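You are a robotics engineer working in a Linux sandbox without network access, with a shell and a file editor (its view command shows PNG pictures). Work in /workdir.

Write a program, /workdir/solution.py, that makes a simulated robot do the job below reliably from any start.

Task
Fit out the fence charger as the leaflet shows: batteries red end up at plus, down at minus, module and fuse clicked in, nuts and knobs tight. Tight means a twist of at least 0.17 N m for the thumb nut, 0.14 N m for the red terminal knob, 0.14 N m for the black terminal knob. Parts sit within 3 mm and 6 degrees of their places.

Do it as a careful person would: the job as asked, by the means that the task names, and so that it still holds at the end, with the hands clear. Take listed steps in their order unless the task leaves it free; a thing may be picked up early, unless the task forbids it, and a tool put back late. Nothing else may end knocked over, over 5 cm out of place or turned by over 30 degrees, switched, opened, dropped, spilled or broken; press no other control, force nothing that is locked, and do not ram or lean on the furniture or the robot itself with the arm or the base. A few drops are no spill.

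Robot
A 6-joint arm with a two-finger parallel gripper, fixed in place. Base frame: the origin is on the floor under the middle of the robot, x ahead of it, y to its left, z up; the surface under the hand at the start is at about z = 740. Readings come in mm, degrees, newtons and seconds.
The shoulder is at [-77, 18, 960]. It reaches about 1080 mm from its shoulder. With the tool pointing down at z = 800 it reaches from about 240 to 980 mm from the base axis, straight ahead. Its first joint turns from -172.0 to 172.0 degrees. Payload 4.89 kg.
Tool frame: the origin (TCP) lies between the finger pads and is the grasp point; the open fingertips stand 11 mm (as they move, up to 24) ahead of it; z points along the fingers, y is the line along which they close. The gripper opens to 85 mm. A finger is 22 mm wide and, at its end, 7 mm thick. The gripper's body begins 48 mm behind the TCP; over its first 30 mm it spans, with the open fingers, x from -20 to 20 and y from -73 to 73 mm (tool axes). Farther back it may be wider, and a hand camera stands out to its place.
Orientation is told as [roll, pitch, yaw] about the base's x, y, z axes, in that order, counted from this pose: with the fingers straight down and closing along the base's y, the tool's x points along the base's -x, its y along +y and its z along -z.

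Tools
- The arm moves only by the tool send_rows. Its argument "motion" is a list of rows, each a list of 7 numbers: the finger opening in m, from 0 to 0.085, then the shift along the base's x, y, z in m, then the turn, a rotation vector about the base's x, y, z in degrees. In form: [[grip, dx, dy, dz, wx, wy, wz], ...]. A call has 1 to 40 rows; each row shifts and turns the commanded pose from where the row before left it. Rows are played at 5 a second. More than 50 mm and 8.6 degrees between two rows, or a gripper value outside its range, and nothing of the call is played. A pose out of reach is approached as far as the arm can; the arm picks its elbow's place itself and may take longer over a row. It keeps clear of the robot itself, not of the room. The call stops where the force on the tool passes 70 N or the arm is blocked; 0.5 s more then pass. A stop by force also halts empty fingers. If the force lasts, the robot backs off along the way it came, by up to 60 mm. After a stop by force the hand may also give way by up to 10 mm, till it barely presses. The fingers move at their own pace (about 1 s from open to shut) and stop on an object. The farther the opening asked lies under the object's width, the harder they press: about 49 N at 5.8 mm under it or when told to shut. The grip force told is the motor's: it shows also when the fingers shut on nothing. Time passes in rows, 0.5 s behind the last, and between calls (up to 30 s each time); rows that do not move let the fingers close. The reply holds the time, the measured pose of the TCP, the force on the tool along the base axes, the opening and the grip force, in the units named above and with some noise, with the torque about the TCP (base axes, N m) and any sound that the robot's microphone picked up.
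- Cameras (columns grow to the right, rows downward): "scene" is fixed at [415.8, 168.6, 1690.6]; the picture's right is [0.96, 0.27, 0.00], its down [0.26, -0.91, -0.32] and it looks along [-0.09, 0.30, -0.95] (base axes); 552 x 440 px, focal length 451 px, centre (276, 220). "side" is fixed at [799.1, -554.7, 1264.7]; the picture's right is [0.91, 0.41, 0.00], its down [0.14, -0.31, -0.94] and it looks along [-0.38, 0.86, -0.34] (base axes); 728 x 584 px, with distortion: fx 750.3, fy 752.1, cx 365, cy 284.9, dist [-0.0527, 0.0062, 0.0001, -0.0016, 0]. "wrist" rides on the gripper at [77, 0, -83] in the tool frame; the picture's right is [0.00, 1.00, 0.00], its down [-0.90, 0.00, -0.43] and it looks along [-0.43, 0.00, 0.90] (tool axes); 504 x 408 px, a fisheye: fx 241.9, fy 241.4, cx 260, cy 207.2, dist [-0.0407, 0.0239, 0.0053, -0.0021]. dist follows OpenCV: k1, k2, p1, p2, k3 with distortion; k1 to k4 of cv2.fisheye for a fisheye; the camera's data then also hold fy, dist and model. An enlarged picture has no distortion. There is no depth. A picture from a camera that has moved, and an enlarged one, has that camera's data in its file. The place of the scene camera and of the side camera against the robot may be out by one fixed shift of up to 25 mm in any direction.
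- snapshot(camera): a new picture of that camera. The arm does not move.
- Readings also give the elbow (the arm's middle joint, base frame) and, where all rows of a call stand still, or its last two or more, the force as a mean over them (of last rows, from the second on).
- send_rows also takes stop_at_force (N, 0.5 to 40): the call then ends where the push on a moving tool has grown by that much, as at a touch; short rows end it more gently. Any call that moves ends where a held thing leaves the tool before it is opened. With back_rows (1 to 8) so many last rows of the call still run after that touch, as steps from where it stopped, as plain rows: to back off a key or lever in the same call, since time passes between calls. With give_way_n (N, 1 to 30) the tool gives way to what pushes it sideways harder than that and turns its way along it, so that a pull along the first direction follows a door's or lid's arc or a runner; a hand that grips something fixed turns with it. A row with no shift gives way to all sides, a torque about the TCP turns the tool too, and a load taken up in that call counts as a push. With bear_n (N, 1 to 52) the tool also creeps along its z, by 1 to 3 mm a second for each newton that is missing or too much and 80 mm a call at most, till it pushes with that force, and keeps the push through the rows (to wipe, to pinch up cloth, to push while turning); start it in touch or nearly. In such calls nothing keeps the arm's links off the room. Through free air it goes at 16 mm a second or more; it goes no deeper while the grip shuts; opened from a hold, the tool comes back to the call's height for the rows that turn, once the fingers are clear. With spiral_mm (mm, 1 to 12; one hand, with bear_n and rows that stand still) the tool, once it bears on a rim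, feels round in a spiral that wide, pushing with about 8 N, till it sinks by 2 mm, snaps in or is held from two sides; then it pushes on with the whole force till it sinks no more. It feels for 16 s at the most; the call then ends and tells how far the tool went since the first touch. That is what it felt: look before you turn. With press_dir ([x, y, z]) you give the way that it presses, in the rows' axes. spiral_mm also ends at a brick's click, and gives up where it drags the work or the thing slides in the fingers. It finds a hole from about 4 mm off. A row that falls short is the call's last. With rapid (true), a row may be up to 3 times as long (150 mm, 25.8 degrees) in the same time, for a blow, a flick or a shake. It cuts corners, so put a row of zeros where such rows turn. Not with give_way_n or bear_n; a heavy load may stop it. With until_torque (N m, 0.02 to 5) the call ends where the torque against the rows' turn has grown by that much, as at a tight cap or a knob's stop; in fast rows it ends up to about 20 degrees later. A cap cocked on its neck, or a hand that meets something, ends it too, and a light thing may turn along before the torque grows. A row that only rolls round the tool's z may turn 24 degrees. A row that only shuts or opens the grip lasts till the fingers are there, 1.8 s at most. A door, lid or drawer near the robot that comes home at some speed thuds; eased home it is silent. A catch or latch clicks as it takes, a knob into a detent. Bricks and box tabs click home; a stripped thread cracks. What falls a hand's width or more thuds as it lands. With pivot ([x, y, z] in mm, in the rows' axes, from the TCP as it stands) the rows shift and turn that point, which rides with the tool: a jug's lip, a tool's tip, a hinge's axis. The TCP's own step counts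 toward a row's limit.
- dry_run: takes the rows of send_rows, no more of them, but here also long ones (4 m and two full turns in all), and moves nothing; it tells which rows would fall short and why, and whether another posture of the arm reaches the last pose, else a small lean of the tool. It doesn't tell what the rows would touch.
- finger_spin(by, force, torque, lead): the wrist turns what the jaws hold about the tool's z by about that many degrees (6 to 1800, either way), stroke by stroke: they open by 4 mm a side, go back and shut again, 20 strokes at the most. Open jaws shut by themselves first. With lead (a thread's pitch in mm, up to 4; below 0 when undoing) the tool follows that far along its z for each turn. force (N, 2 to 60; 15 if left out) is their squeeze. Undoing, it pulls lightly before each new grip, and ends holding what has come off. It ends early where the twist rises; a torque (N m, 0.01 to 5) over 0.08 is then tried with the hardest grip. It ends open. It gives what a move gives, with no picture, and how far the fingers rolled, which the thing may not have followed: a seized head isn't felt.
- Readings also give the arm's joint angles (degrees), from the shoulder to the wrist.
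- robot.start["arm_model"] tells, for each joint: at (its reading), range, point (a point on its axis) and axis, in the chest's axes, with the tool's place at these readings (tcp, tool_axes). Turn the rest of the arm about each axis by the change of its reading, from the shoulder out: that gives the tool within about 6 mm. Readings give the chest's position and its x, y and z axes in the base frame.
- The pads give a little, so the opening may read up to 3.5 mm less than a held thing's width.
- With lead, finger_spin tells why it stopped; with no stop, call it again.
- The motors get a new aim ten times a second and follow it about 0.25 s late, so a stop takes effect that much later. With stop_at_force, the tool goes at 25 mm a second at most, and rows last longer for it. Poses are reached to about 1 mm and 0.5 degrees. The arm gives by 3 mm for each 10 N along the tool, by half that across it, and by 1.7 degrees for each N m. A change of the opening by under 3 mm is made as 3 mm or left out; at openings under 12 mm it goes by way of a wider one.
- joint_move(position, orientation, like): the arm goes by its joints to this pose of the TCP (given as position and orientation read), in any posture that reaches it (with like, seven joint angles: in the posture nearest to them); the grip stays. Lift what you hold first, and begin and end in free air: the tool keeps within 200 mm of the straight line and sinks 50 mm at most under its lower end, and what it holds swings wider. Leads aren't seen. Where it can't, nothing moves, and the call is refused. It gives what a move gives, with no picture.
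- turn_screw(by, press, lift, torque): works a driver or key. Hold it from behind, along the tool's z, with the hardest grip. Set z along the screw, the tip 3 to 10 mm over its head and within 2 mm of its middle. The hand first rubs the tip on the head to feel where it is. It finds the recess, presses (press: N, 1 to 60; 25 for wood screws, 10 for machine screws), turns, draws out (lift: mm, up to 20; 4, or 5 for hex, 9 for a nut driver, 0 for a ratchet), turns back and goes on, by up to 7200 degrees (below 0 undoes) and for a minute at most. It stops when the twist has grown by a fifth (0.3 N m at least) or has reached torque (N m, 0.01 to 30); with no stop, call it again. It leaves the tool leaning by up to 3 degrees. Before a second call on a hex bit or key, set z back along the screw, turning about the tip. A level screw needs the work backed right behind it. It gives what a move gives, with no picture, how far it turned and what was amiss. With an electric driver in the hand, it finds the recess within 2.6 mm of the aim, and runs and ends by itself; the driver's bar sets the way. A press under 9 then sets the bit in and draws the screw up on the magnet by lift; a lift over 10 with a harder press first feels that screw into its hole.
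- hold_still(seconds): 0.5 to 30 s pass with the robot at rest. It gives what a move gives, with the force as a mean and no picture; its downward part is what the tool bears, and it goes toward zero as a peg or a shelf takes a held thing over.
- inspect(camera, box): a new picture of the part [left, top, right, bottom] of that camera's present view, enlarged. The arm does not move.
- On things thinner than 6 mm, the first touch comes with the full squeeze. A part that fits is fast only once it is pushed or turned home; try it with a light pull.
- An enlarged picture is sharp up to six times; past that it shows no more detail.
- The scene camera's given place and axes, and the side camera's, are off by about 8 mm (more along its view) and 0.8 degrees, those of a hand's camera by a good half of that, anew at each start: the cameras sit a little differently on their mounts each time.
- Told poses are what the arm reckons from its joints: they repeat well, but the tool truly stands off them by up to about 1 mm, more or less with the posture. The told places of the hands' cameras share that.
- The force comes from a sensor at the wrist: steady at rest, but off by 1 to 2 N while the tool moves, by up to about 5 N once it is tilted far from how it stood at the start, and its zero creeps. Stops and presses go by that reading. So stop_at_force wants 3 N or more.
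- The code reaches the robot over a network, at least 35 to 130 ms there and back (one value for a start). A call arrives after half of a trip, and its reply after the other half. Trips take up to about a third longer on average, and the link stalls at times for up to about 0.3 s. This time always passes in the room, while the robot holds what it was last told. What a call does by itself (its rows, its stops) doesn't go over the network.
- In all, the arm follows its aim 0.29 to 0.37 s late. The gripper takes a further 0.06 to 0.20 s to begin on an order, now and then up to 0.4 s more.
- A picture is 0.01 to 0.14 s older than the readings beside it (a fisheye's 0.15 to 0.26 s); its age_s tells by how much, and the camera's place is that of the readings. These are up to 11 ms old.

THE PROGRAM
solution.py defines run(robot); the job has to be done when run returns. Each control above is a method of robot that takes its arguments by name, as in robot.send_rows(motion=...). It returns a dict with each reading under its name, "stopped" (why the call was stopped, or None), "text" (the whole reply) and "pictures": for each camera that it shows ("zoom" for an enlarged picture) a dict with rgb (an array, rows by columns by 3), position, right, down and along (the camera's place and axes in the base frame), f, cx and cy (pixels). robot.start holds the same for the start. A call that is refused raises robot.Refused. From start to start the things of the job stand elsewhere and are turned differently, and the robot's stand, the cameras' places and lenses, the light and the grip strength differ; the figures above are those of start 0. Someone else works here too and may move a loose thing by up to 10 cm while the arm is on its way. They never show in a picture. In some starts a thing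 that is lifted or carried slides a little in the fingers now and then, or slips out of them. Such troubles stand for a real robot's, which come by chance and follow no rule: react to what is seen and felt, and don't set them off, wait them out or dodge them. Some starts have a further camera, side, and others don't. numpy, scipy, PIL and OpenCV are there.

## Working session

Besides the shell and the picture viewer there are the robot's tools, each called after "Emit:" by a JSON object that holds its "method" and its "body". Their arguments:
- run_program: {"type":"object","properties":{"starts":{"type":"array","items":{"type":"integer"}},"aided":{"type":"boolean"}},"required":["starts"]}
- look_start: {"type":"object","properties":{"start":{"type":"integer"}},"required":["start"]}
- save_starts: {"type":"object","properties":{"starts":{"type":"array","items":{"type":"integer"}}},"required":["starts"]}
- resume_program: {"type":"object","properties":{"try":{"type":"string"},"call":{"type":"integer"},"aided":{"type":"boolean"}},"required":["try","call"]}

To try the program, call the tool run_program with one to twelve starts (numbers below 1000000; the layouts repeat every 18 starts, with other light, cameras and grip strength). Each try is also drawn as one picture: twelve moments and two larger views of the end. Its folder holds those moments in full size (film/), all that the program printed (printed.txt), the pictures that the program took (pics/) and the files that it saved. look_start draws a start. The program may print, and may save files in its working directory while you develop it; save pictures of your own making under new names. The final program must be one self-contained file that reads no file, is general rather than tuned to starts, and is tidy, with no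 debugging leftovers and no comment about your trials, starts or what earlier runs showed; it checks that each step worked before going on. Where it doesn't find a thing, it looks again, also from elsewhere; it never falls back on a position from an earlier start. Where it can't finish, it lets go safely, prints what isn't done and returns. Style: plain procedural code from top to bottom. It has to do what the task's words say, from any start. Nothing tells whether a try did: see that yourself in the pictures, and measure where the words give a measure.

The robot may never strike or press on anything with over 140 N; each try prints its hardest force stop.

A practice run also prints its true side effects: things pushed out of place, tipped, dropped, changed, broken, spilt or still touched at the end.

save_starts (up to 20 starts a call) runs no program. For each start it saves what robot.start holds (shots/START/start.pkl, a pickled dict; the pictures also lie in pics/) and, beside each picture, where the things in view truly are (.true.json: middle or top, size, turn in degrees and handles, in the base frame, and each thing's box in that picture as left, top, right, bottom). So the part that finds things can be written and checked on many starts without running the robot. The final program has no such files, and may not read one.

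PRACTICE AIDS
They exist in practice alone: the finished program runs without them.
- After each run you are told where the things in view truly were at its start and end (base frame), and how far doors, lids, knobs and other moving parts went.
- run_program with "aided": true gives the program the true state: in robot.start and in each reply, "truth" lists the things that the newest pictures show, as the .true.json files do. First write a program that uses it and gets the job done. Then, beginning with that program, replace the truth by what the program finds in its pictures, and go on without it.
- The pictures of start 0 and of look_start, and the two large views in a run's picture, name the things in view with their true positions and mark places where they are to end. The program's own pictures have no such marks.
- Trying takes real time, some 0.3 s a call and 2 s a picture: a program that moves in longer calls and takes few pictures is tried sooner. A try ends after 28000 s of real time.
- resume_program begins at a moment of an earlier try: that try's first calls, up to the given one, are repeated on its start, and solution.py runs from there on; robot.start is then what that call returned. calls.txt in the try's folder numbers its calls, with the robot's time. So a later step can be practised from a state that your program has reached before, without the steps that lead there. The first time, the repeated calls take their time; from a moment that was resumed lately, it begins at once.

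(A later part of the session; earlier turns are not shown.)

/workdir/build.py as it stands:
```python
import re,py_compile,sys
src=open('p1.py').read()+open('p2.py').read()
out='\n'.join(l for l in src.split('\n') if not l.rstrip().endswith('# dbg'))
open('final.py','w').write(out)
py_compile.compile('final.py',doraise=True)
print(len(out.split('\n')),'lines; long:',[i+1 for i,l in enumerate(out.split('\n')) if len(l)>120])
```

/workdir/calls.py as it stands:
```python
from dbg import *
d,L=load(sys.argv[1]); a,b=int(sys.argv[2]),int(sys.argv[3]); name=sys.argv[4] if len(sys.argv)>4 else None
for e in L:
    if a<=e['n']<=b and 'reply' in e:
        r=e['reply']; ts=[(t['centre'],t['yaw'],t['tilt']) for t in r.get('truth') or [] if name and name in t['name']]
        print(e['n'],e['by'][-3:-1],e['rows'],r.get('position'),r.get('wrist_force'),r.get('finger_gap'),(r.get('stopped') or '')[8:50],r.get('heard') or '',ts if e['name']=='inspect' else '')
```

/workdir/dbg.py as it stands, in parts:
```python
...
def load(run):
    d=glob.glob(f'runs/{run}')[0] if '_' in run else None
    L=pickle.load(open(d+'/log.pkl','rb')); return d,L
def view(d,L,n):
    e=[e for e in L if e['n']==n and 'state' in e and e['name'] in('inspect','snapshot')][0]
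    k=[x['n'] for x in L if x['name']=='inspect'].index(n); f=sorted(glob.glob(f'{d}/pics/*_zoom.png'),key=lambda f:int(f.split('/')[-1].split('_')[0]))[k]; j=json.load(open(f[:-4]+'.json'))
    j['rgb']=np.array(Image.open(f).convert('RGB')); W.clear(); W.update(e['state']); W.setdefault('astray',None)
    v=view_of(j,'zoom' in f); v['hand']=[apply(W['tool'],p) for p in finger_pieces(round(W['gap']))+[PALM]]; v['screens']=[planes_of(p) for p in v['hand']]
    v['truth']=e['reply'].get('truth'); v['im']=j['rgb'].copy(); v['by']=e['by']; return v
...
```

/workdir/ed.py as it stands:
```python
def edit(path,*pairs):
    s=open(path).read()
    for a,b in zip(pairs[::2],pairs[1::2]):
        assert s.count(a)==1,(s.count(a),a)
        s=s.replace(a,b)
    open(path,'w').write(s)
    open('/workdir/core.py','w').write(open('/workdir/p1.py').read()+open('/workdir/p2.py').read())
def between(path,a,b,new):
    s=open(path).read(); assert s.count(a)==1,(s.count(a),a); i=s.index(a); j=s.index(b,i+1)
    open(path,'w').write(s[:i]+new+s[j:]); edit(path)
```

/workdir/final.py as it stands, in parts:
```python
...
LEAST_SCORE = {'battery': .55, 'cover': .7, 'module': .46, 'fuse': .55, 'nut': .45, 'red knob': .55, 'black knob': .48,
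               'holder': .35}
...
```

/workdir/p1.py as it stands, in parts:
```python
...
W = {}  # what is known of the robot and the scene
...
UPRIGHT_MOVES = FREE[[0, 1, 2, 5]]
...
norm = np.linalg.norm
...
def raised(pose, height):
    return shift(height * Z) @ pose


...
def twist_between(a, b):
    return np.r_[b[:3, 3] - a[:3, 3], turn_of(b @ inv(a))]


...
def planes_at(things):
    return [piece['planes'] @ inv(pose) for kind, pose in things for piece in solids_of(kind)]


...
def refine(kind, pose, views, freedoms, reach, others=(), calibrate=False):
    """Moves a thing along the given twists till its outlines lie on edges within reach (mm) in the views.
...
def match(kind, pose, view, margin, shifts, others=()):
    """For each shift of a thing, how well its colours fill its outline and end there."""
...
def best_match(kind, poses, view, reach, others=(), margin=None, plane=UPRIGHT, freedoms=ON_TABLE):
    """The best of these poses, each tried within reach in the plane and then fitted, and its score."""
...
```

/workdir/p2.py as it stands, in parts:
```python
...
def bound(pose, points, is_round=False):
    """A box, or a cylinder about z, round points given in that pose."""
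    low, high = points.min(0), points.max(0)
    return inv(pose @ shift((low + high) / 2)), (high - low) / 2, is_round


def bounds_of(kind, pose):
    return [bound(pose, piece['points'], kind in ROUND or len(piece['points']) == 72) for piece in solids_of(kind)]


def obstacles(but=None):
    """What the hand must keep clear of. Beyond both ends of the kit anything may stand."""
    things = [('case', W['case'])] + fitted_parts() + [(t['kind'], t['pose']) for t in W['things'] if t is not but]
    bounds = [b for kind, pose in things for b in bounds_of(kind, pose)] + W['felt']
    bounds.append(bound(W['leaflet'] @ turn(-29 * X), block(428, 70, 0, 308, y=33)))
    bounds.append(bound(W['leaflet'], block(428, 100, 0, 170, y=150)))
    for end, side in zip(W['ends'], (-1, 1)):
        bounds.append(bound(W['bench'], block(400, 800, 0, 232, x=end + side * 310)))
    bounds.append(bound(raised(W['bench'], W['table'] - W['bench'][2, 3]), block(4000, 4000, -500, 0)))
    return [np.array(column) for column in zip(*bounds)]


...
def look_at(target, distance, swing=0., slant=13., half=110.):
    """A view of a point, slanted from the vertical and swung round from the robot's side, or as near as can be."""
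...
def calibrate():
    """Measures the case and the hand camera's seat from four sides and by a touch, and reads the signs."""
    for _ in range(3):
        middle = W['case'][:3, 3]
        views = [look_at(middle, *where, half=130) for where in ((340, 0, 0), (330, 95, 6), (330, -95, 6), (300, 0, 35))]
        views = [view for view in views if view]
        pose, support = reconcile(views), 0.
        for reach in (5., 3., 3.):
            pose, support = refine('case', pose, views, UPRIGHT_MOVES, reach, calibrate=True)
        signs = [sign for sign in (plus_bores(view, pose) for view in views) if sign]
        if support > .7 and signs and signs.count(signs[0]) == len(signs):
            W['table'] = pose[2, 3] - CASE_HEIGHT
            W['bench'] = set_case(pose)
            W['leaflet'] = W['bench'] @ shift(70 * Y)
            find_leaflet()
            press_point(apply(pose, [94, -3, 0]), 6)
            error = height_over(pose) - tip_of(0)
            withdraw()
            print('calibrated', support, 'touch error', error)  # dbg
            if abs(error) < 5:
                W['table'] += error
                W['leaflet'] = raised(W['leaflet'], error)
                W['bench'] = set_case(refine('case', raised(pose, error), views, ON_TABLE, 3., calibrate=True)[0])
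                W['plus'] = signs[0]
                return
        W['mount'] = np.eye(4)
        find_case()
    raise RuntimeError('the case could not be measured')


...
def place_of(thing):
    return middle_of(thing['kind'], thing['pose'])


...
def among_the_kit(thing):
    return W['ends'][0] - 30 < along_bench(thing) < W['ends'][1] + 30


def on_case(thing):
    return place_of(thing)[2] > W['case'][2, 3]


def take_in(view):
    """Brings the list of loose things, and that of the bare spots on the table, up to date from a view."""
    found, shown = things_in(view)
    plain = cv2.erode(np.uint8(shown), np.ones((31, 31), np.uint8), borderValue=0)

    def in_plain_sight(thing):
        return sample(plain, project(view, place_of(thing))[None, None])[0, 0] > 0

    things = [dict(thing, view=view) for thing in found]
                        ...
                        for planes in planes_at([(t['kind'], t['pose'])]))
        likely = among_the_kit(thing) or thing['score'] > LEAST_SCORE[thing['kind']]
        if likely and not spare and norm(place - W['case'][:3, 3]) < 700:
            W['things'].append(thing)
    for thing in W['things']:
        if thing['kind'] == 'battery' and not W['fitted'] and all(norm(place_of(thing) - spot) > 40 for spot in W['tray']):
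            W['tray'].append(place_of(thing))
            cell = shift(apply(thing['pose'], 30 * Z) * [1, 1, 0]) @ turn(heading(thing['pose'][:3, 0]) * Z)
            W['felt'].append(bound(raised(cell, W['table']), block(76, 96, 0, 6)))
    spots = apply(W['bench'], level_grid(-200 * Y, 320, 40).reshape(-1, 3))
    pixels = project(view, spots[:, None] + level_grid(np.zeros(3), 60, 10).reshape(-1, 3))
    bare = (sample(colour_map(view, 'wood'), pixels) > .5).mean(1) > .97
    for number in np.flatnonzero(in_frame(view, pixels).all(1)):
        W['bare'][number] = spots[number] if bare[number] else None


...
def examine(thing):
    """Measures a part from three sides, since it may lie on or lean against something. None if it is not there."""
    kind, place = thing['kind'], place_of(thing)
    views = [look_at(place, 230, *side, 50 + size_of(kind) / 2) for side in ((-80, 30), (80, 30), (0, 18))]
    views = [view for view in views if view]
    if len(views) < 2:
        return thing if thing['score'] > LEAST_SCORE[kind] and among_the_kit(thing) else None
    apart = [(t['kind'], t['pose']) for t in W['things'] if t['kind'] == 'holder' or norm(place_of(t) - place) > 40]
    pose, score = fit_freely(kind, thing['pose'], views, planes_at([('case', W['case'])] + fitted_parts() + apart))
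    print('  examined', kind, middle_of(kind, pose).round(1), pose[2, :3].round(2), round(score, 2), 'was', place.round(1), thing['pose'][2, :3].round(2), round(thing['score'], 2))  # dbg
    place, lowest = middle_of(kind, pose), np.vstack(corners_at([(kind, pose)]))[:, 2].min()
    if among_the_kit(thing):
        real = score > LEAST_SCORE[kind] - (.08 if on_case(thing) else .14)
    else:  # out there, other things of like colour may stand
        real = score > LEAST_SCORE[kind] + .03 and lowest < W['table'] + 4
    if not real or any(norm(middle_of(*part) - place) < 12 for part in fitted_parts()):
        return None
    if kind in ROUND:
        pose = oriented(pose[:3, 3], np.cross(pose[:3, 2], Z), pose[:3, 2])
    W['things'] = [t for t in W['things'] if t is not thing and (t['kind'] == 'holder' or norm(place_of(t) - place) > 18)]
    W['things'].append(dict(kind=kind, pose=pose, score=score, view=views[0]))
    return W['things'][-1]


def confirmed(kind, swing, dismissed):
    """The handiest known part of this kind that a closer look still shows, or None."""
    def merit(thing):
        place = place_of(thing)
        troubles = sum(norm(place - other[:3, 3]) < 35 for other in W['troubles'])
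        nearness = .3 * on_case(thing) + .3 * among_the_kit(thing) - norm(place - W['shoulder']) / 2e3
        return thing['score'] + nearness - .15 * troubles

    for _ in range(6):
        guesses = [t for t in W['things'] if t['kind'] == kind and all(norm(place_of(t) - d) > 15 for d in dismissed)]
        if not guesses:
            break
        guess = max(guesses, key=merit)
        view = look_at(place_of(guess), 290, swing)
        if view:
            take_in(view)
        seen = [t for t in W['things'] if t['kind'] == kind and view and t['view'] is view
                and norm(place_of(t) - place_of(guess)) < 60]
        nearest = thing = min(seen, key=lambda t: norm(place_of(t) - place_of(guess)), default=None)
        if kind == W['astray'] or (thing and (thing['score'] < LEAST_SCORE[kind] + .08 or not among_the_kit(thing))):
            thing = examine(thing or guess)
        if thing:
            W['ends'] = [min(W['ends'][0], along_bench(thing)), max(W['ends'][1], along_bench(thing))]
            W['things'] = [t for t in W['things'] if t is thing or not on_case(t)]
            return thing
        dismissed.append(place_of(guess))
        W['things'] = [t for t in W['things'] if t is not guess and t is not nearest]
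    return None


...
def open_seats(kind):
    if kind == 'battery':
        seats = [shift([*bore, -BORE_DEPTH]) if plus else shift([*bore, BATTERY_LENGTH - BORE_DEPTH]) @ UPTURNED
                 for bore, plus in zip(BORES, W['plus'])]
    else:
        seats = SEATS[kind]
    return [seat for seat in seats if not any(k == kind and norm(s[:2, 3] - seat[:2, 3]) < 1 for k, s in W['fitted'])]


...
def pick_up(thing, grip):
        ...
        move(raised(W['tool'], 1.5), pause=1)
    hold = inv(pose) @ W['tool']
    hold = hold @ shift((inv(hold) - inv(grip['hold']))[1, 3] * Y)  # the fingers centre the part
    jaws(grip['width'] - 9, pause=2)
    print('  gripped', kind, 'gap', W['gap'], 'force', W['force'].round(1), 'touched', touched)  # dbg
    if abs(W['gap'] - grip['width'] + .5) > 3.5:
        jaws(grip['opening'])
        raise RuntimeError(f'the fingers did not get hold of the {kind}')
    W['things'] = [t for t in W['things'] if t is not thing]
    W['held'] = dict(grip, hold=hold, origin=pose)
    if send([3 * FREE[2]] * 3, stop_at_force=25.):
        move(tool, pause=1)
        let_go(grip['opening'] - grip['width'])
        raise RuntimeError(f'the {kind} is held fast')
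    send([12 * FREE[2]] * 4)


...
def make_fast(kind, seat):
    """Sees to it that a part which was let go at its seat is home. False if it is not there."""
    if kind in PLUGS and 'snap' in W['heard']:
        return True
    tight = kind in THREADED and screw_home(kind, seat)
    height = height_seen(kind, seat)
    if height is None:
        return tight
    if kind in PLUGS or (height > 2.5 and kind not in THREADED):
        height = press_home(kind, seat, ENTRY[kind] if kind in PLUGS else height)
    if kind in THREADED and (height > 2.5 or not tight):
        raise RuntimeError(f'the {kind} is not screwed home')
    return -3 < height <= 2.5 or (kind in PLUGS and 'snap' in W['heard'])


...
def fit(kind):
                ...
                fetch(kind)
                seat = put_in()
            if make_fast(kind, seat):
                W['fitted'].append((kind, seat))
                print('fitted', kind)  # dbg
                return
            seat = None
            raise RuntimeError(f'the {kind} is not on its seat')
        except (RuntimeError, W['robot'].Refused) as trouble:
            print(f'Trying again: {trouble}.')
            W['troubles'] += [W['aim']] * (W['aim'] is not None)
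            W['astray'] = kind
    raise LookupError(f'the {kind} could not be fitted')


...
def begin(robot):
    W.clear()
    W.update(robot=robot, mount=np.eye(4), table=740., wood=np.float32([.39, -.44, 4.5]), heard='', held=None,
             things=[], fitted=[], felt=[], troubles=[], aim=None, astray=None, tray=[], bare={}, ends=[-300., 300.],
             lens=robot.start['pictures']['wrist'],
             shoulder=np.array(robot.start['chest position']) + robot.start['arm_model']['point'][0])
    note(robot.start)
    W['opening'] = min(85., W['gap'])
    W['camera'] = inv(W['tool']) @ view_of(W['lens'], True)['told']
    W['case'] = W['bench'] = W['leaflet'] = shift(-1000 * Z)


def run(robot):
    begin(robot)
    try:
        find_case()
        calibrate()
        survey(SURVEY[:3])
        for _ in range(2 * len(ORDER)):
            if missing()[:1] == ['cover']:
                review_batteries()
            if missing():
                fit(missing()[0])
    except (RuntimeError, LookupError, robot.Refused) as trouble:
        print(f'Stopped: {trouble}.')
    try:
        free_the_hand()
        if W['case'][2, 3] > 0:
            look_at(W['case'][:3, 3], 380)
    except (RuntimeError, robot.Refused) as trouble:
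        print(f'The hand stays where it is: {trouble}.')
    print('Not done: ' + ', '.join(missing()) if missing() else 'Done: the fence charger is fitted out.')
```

```bash
cd /workdir; cat > t82.py <<'E'
from t71 import *
for d in sorted(glob.glob('runs/019_*')+glob.glob('runs/013_*')):
    L=None; ls=open(d+'/log.txt').read().split('\n')
    for a,b in zip(ls,ls[1:]):
        m=re.match(r'(\d+) \d+s ([a-z ]+) at \[([^\]]*)\].* lean (\d+)',a); n=re.match(r'(\d+) \d+s +close look',b)
        if m and n and m[2] in('fuse','module') and int(m[4])>int(sys.argv[1]):
            L=L or load(d[5:])[1]; kind=m[2]; place=np.array(m[3].split(),float)
            ns=[e['n'] for e in L if e['name']=='inspect' and e['n']<=int(m[1])]; ex=[e for e in L if e['n']==ns[-1] and e['name']=='inspect'][0]['by'][-3]=='examine'
            v0=view(d,L,ns[-3 if ex else -1]); v=view(d,L,int(n[1]))
            th=min([t for t in W['things'] if t['kind']==kind],key=lambda t:norm(place_of(t)-place))
            o=planes_at([('case',W['case'])]+[(t['kind'],t['pose']) for t in W['things'] if t is not th])
            p1,s1=best_match(kind,[th['pose']],v,6,o); p2,s2=refine(kind,th['pose'],[v,v0],UPRIGHT_MOVES,3.,o); p3,s3=refine(kind,p1,[v,v0],UPRIGHT_MOVES,3.,o)
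            f=lambda p:twist_between(th['pose'],p)[[0,1,2,5]].round(1)
            print(d[5:],n[1],kind,m[4],f(p1),'%.2f'%s1,f(p2),'%.2f'%s2,f(p3),'%.2f'%s3)
E
python t82.py 50
```

```text
013_start13 381 fuse 70 [-2.2 -1.9  0.   1.1] 0.71 [ 0.3 -0.  -0.5  0.3] 0.97 [ 0.3  0.  -0.5  0.3] 0.97
013_start14 375 fuse 70 [-0.2 -0.8  0.  -0.8] 0.68 [-1.5 -1.7  0.5 -0. ] 0.79 [-1.5 -1.7  0.5 -0. ] 0.80
013_start14 569 fuse 55 [ 0.4  0.8  0.  -0.5] 0.91 [-0.3  0.1  0.5 -0.4] 1.00 [-0.3  0.1  0.5 -0.4] 1.00
013_start14 590 fuse 55 [ 0.6  0.6  0.  -0.4] 0.90 [-0.1 -0.1  0.5 -0.1] 1.00 [-0.1 -0.1  0.5 -0.1] 1.00
013_start14 612 fuse 55 [ 0.   0.4  0.  -0.2] 0.90 [-0.3  0.   0.3 -0.2] 1.00 [-0.3  0.   0.3 -0.2] 1.00
013_start14 634 fuse 55 [ 0.4  0.5  0.  -0.5] 0.87 [-0.2 -0.1  0.4 -0.4] 1.00 [-0.2 -0.1  0.4 -0.4] 1.00
013_start14 655 fuse 70 [-0.9  0.6  0.   1.3] 0.78 [-0.6  0.1  0.1  0.2] 0.98 [-0.6  0.1  0.1  0.3] 0.95
013_start14 839 fuse 55 [ 0.2  0.3  0.  -0.4] 0.82 [-0.3 -0.3  0.4 -0.4] 0.96 [-0.3 -0.3  0.4 -0.4] 0.96
013_start14 856 fuse 55 [-0.2  0.8  0.  -0.1] 0.81 [-0.7 -0.1  0.5 -0.5] 0.99 [-0.7 -0.1  0.5 -0.5] 0.99
013_start14 872 fuse 55 [ 0.6  0.1  0.  -0.8] 0.85 [ 0.2 -0.3  0.3 -0.6] 0.99 [ 0.2 -0.3  0.3 -0.6] 0.99
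013_start14 892 fuse 55 [ 0.4  0.6  0.  -0.6] 0.91 [-0.1  0.1  0.4 -0.5] 1.00 [-0.1  0.1  0.4 -0.5] 1.00
013_start38 351 fuse 70 [-0.1 -0.2  0.   0.4] 0.73 [-0.1 -0.3  0.   0.2] 0.98 [-0.1 -0.3  0.   0.2] 0.98
013_start38 380 fuse 70 [ 0.2 -0.6  0.  -0.5] 0.86 [-0.  -0.4  0.   0. ] 0.98 [-0.  -0.4  0.   0. ] 0.98
013_start39 382 fuse 70 [-1.9 -2.4  0.  -0.5] 0.68 [ 0.9  0.9 -0.6 -0.3] 0.87 [ 0.9  0.9 -0.6 -0.3] 0.87
013_start43 401 fuse 70 [-0.8 -0.7  0.  -0.6] 0.90 [-0.7 -0.6 -0.4 -0.5] 0.92 [-0.7 -0.6 -0.4 -0.5] 0.92
019_start230 697 fuse 70 [-1.9 -2.6  0.   1.8] 0.72 [ 0.2 -0.4 -0.6  0. ] 0.97 [ 0.2 -0.4 -0.6  0. ] 0.97
019_start231 513 module 55 [ 0.3 -0.7  0.  -0.1] 0.88 [ 0.3 -0.7 -0.4 -0.1] 0.72 [ 0.3 -0.7 -0.4 -0.1] 0.72
019_start231 592 fuse 70 [ 1.9 -2.1  0.  -5.6] 0.68 [ 0.3 -0.1 -1.  -0.8] 0.84 [ 0.3 -0.1 -1.  -0.8] 0.84
019_start236 590 fuse 70 [-1.3 -1.4  0.   2.3] 0.67 [-0.2 -0.6 -0.4  1.3] 0.73 [-0.2 -0.6 -0.4  1.4] 0.73
019_start237 715 fuse 70 [-1.4 -2.7  0.  -2.2] 0.75 [ 0.  -0.3 -0.5 -0.5] 0.85 [ 0.  -0.3 -0.5 -0.5] 0.85
019_start239 684 fuse 55 [-0.6 -1.8  0.   0.3] 0.99 [-0.4 -1.8 -0.7  0.1] 0.78 [-0.4 -1.8 -0.7  0.1] 0.78
019_start240 679 fuse 70 [-4.   2.5  0.   7.2] 0.71 [ 0.2 -0.4 -0.7 -0.3] 0.84 [ 0.2 -0.3 -0.7 -0.2] 0.84
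019_start240 918 fuse 70 [-2.3 -0.3  0.   2.2] 0.76 [ 0.1 -0.4 -0.5  0.7] 0.84 [ 0.1 -0.4 -0.5  0.7] 0.84
019_start241 745 fuse 70 [-0.3 -0.7  0.  -0.4] 0.90 [-0.1 -0.5 -0.4 -0.5] 0.90 [-0.1 -0.5 -0.4 -0.5] 0.90
```

```bash
cd /workdir; cat > e7.py <<'E'
from ed import *
edit('p2.py',
"""    if kind == 'battery':
        pose = refine(kind, pose, [view, thing['view']], UPRIGHT_MOVES, 3., others)[0]
""","""    if kind == 'battery' or grip['tool'][2, 2] > -.87:  # one slanted view cannot tell height from distance
        joint, support = refine(kind, pose, [view, thing['view']], UPRIGHT_MOVES, 3., others)
        pose = joint if support > .55 else pose
""",
"""    W['things'] = [t for t in W['things'] if t is not thing and (t['kind'] == 'holder' or norm(place_of(t) - place) > 18)]
    W['things'].append(dict(kind=kind, pose=pose, score=score, view=views[0]))
""","""    forget([t for t in W['things'] if t['kind'] != 'holder' and norm(place_of(t) - place) < 18] or [thing])
    W['things'].append(dict(kind=kind, pose=pose, score=score, view=views[-1]))
""",
"""def take_in(view):""","""def forget(things):
    W['things'] = [thing for thing in W['things'] if not any(thing is other for other in things)]


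def take_in(view):""",
"""            W['things'] = [t for t in W['things'] if t is thing or not on_case(t)]
""","""            forget([t for t in W['things'] if on_case(t) and t is not thing])
""",
"""        W['things'] = [t for t in W['things'] if t is not guess and t is not nearest]
""","""        forget([guess, nearest])
""",
"""    W['things'] = [t for t in W['things'] if t is not thing]
    W['held']""","""    forget([thing])
    W['held']""",
"return -3 < height <= 2.5 or","return -5 < height <= 2.5 or")
E
python e7.py; awk '$1>=300&&$1<=360' runs/019_start234/log.txt | grep -v -E "tighten|stroke|push|  case" | cut -c1-150;  python calls.py 019_start234 318 343 nut | grep "\[(" | cut -c1-200 | tail -8
```

```text
306 663s   gripped nut gap 22.5 force [-0.1  0.1 -1. ] touched False
309 666s CHAOS drop nut 4 8
310 670s Trying again: the nut slipped out of the fingers.
322 692s   examined nut [213.2 570.8 745.3] [-0. -0. -1.] 0.79 was [213.5 569.9 749.2] [0. 0. 1.] 0.85
322 692s nut at [213. 571. 745.] 0.79 grip 24 40 2.3 lean 45 rest True
324 712s   close look [-0.6 -0.8  0.   0.  -0.   3.2] 0.74
328 720s   gripped nut gap 15.2 force [-4.2  1.2 -2.3] touched False
329 722s Trying again: the fingers did not get hold of the nut.
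342 744s   examined nut [254.5 598.1 751.4] [0.41 0.17 0.9 ] 0.7 was [254.3 599.4 749.2] [0. 0. 1.] 0.68
342 744s Trying again: there is no room to grip the nut.
354 778s   examined nut [217.6 575.2 745.5] [ 0.   -0.01 -1.  ] 0.8 was [217.6 575.2 745.2] [ 0.  0. -1.] 0.86
354 778s nut at [218. 575. 745.] 0.8 grip 24 40 3.4 lean 45 rest True
356 800s   close look [-0.3 -0.4  0.  -0.   0.  -1.7] 0.83
322 ['examine', 'look_at'] 0 None None None   [([254.0, 598.0, 750.0], -48.0, 26), ([213.0, 571.0, 747.0], 47.0, 180)]
324 ['fetch', 'pick_up'] 0 None None None   [([254.0, 598.0, 750.0], -48.0, 26), ([213.0, 571.0, 747.0], 47.0, 180)]
332 ['refind_case', 'look_at'] 0 None None None   [([254.0, 598.0, 750.0], -48.0, 26), ([217.0, 576.0, 747.0], 50.0, 180)]
334 ['survey', 'look_at'] 0 None None None   [([254.0, 598.0, 750.0], -48.0, 26), ([217.0, 576.0, 747.0], 50.0, 180)]
336 ['confirmed', 'look_at'] 0 None None None   [([254.0, 598.0, 750.0], -48.0, 26), ([217.0, 576.0, 747.0], 50.0, 180)]
338 ['examine', 'look_at'] 0 None None None   [([254.0, 598.0, 750.0], -48.0, 26), ([217.0, 576.0, 747.0], 50.0, 180)]
340 ['examine', 'look_at'] 0 None None None   [([254.0, 598.0, 750.0], -48.0, 26), ([217.0, 576.0, 747.0], 50.0, 180)]
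342 ['examine', 'look_at'] 0 None None None   [([254.0, 598.0, 750.0], -48.0, 26), ([217.0, 576.0, 747.0], 50.0, 180)]
```

```bash
cd /workdir; cat > e8.py <<'E'
from ed import *
edit('p2.py',
"        return thing if thing['score'] > LEAST_SCORE[kind] and among_the_kit(thing) else None",
"        return thing if thing['view'] and thing['score'] > LEAST_SCORE[kind] and among_the_kit(thing) else None",
"except (RuntimeError, W['robot'].Refused) as trouble:","except (RuntimeError, ValueError, W['robot'].Refused) as trouble:",
"except (RuntimeError, LookupError, robot.Refused) as trouble:","except (RuntimeError, ValueError, LookupError, robot.Refused) as trouble:",
"except (RuntimeError, robot.Refused) as trouble:","except (RuntimeError, ValueError, robot.Refused) as trouble:")
E
python e8.py; python build.py; awk 'length>120{print FILENAME": "FNR": "$0}' final.py
```

```text
1712 lines; long: [476, 976, 1088, 1096, 1208, 1259]
final.py: 476:     """False if a loose part in this pose would reach into the table or the case, or is the cover lying on its handle."""
final.py: 976:         views = [look_at(middle, *where, half=130) for where in ((340, 0, 0), (330, 95, 6), (330, -95, 6), (300, 0, 35))]
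final.py: 1088:             spare = any(t['kind'] == 'holder' for t in W['things']) or any(norm(place - spot) < 90 for spot in W['tray'])
final.py: 1096:         if thing['kind'] == 'battery' and not W['fitted'] and all(norm(place_of(thing) - spot) > 40 for spot in W['tray']):
final.py: 1208:     others = planes_at([('case', W['case'])] + [(k, W['case'] @ other) for k, other in W['fitted'] if other is not seat])
final.py: 1259:                             opening=width + spare, cost=cost + lift / 2 + abs(aside) + (16 - spare) / 8 + 4 * (spare < 8))
```

```bash
cd /workdir; cat > e9.py <<'E'
from ed import *
edit('p1.py',
'"""False if a loose part in this pose would reach into the table or the case, or is the cover lying on its handle."""',
'"""False if a loose part in this pose would reach into the table or the case, or is the cover on its handle."""')
edit('p2.py',
"""        middle = W['case'][:3, 3]
        views = [look_at(middle, *where, half=130) for where in ((340, 0, 0), (330, 95, 6), (330, -95, 6), (300, 0, 35))]
""","""        sides = (340, 0, 0), (330, 95, 6), (330, -95, 6), (300, 0, 35)
        views = [look_at(W['case'][:3, 3], *side, half=130) for side in sides]
""",
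"""            spare = any(t['kind'] == 'holder' for t in W['things']) or any(norm(place - spot) < 90 for spot in W['tray'])
""","""            spare = any(t['kind'] == 'holder' for t in W['things']) or from_tray(thing) < 90
""",
"""        if thing['kind'] == 'battery' and not W['fitted'] and all(norm(place_of(thing) - spot) > 40 for spot in W['tray']):
""","""        if thing['kind'] == 'battery' and not W['fitted'] and from_tray(thing) > 40:
""",
"""def forget(things):""","""def from_tray(thing):
    return min((norm(place_of(thing) - spot) for spot in W['tray']), default=np.inf)


def forget(things):""",
"""    others = planes_at([('case', W['case'])] + [(k, W['case'] @ other) for k, other in W['fitted'] if other is not seat])
""","""    others = planes_at([('case', W['case'])] + [(k, W['case'] @ s) for k, s in W['fitted'] if s is not seat])
""",
"""                            opening=width + spare, cost=cost + lift / 2 + abs(aside) + (16 - spare) / 8 + 4 * (spare < 8))
""","""                            cost=cost + lift / 2 + abs(aside) + (16 - spare) / 8 + 4 * (spare < 8),
                            opening=width + spare)
""",
"W['felt'].append(bound(raised(cell","W['tray cells'].append(bound(raised(cell",
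"for b in bounds_of(kind, pose)] + W['felt']","for b in bounds_of(kind, pose)] + W['tray cells']",
"things=[], fitted=[], felt=[],","things=[], fitted=[], felt=[],")
import re
s=open('p2.py').read().replace("W['tray cells']","W['cells']").replace("felt=[]","cells=[]"); open('p2.py','w').write(s); edit('p2.py')
E
python e9.py; python build.py; sed -i "s/W.setdefault('astray',None)/W.setdefault('astray',None); W.setdefault('cells',W.get('felt'))/" dbg.py; cp stub.py solution.py; cat stub.py; python -m pyflakes final.py 2>&1 | head
```

```text
1717 lines; long: []
import sys; sys.path.insert(0,'/workdir')
import dev
def run(robot): dev.go(robot)
python3.13: No module named pyflakes
```

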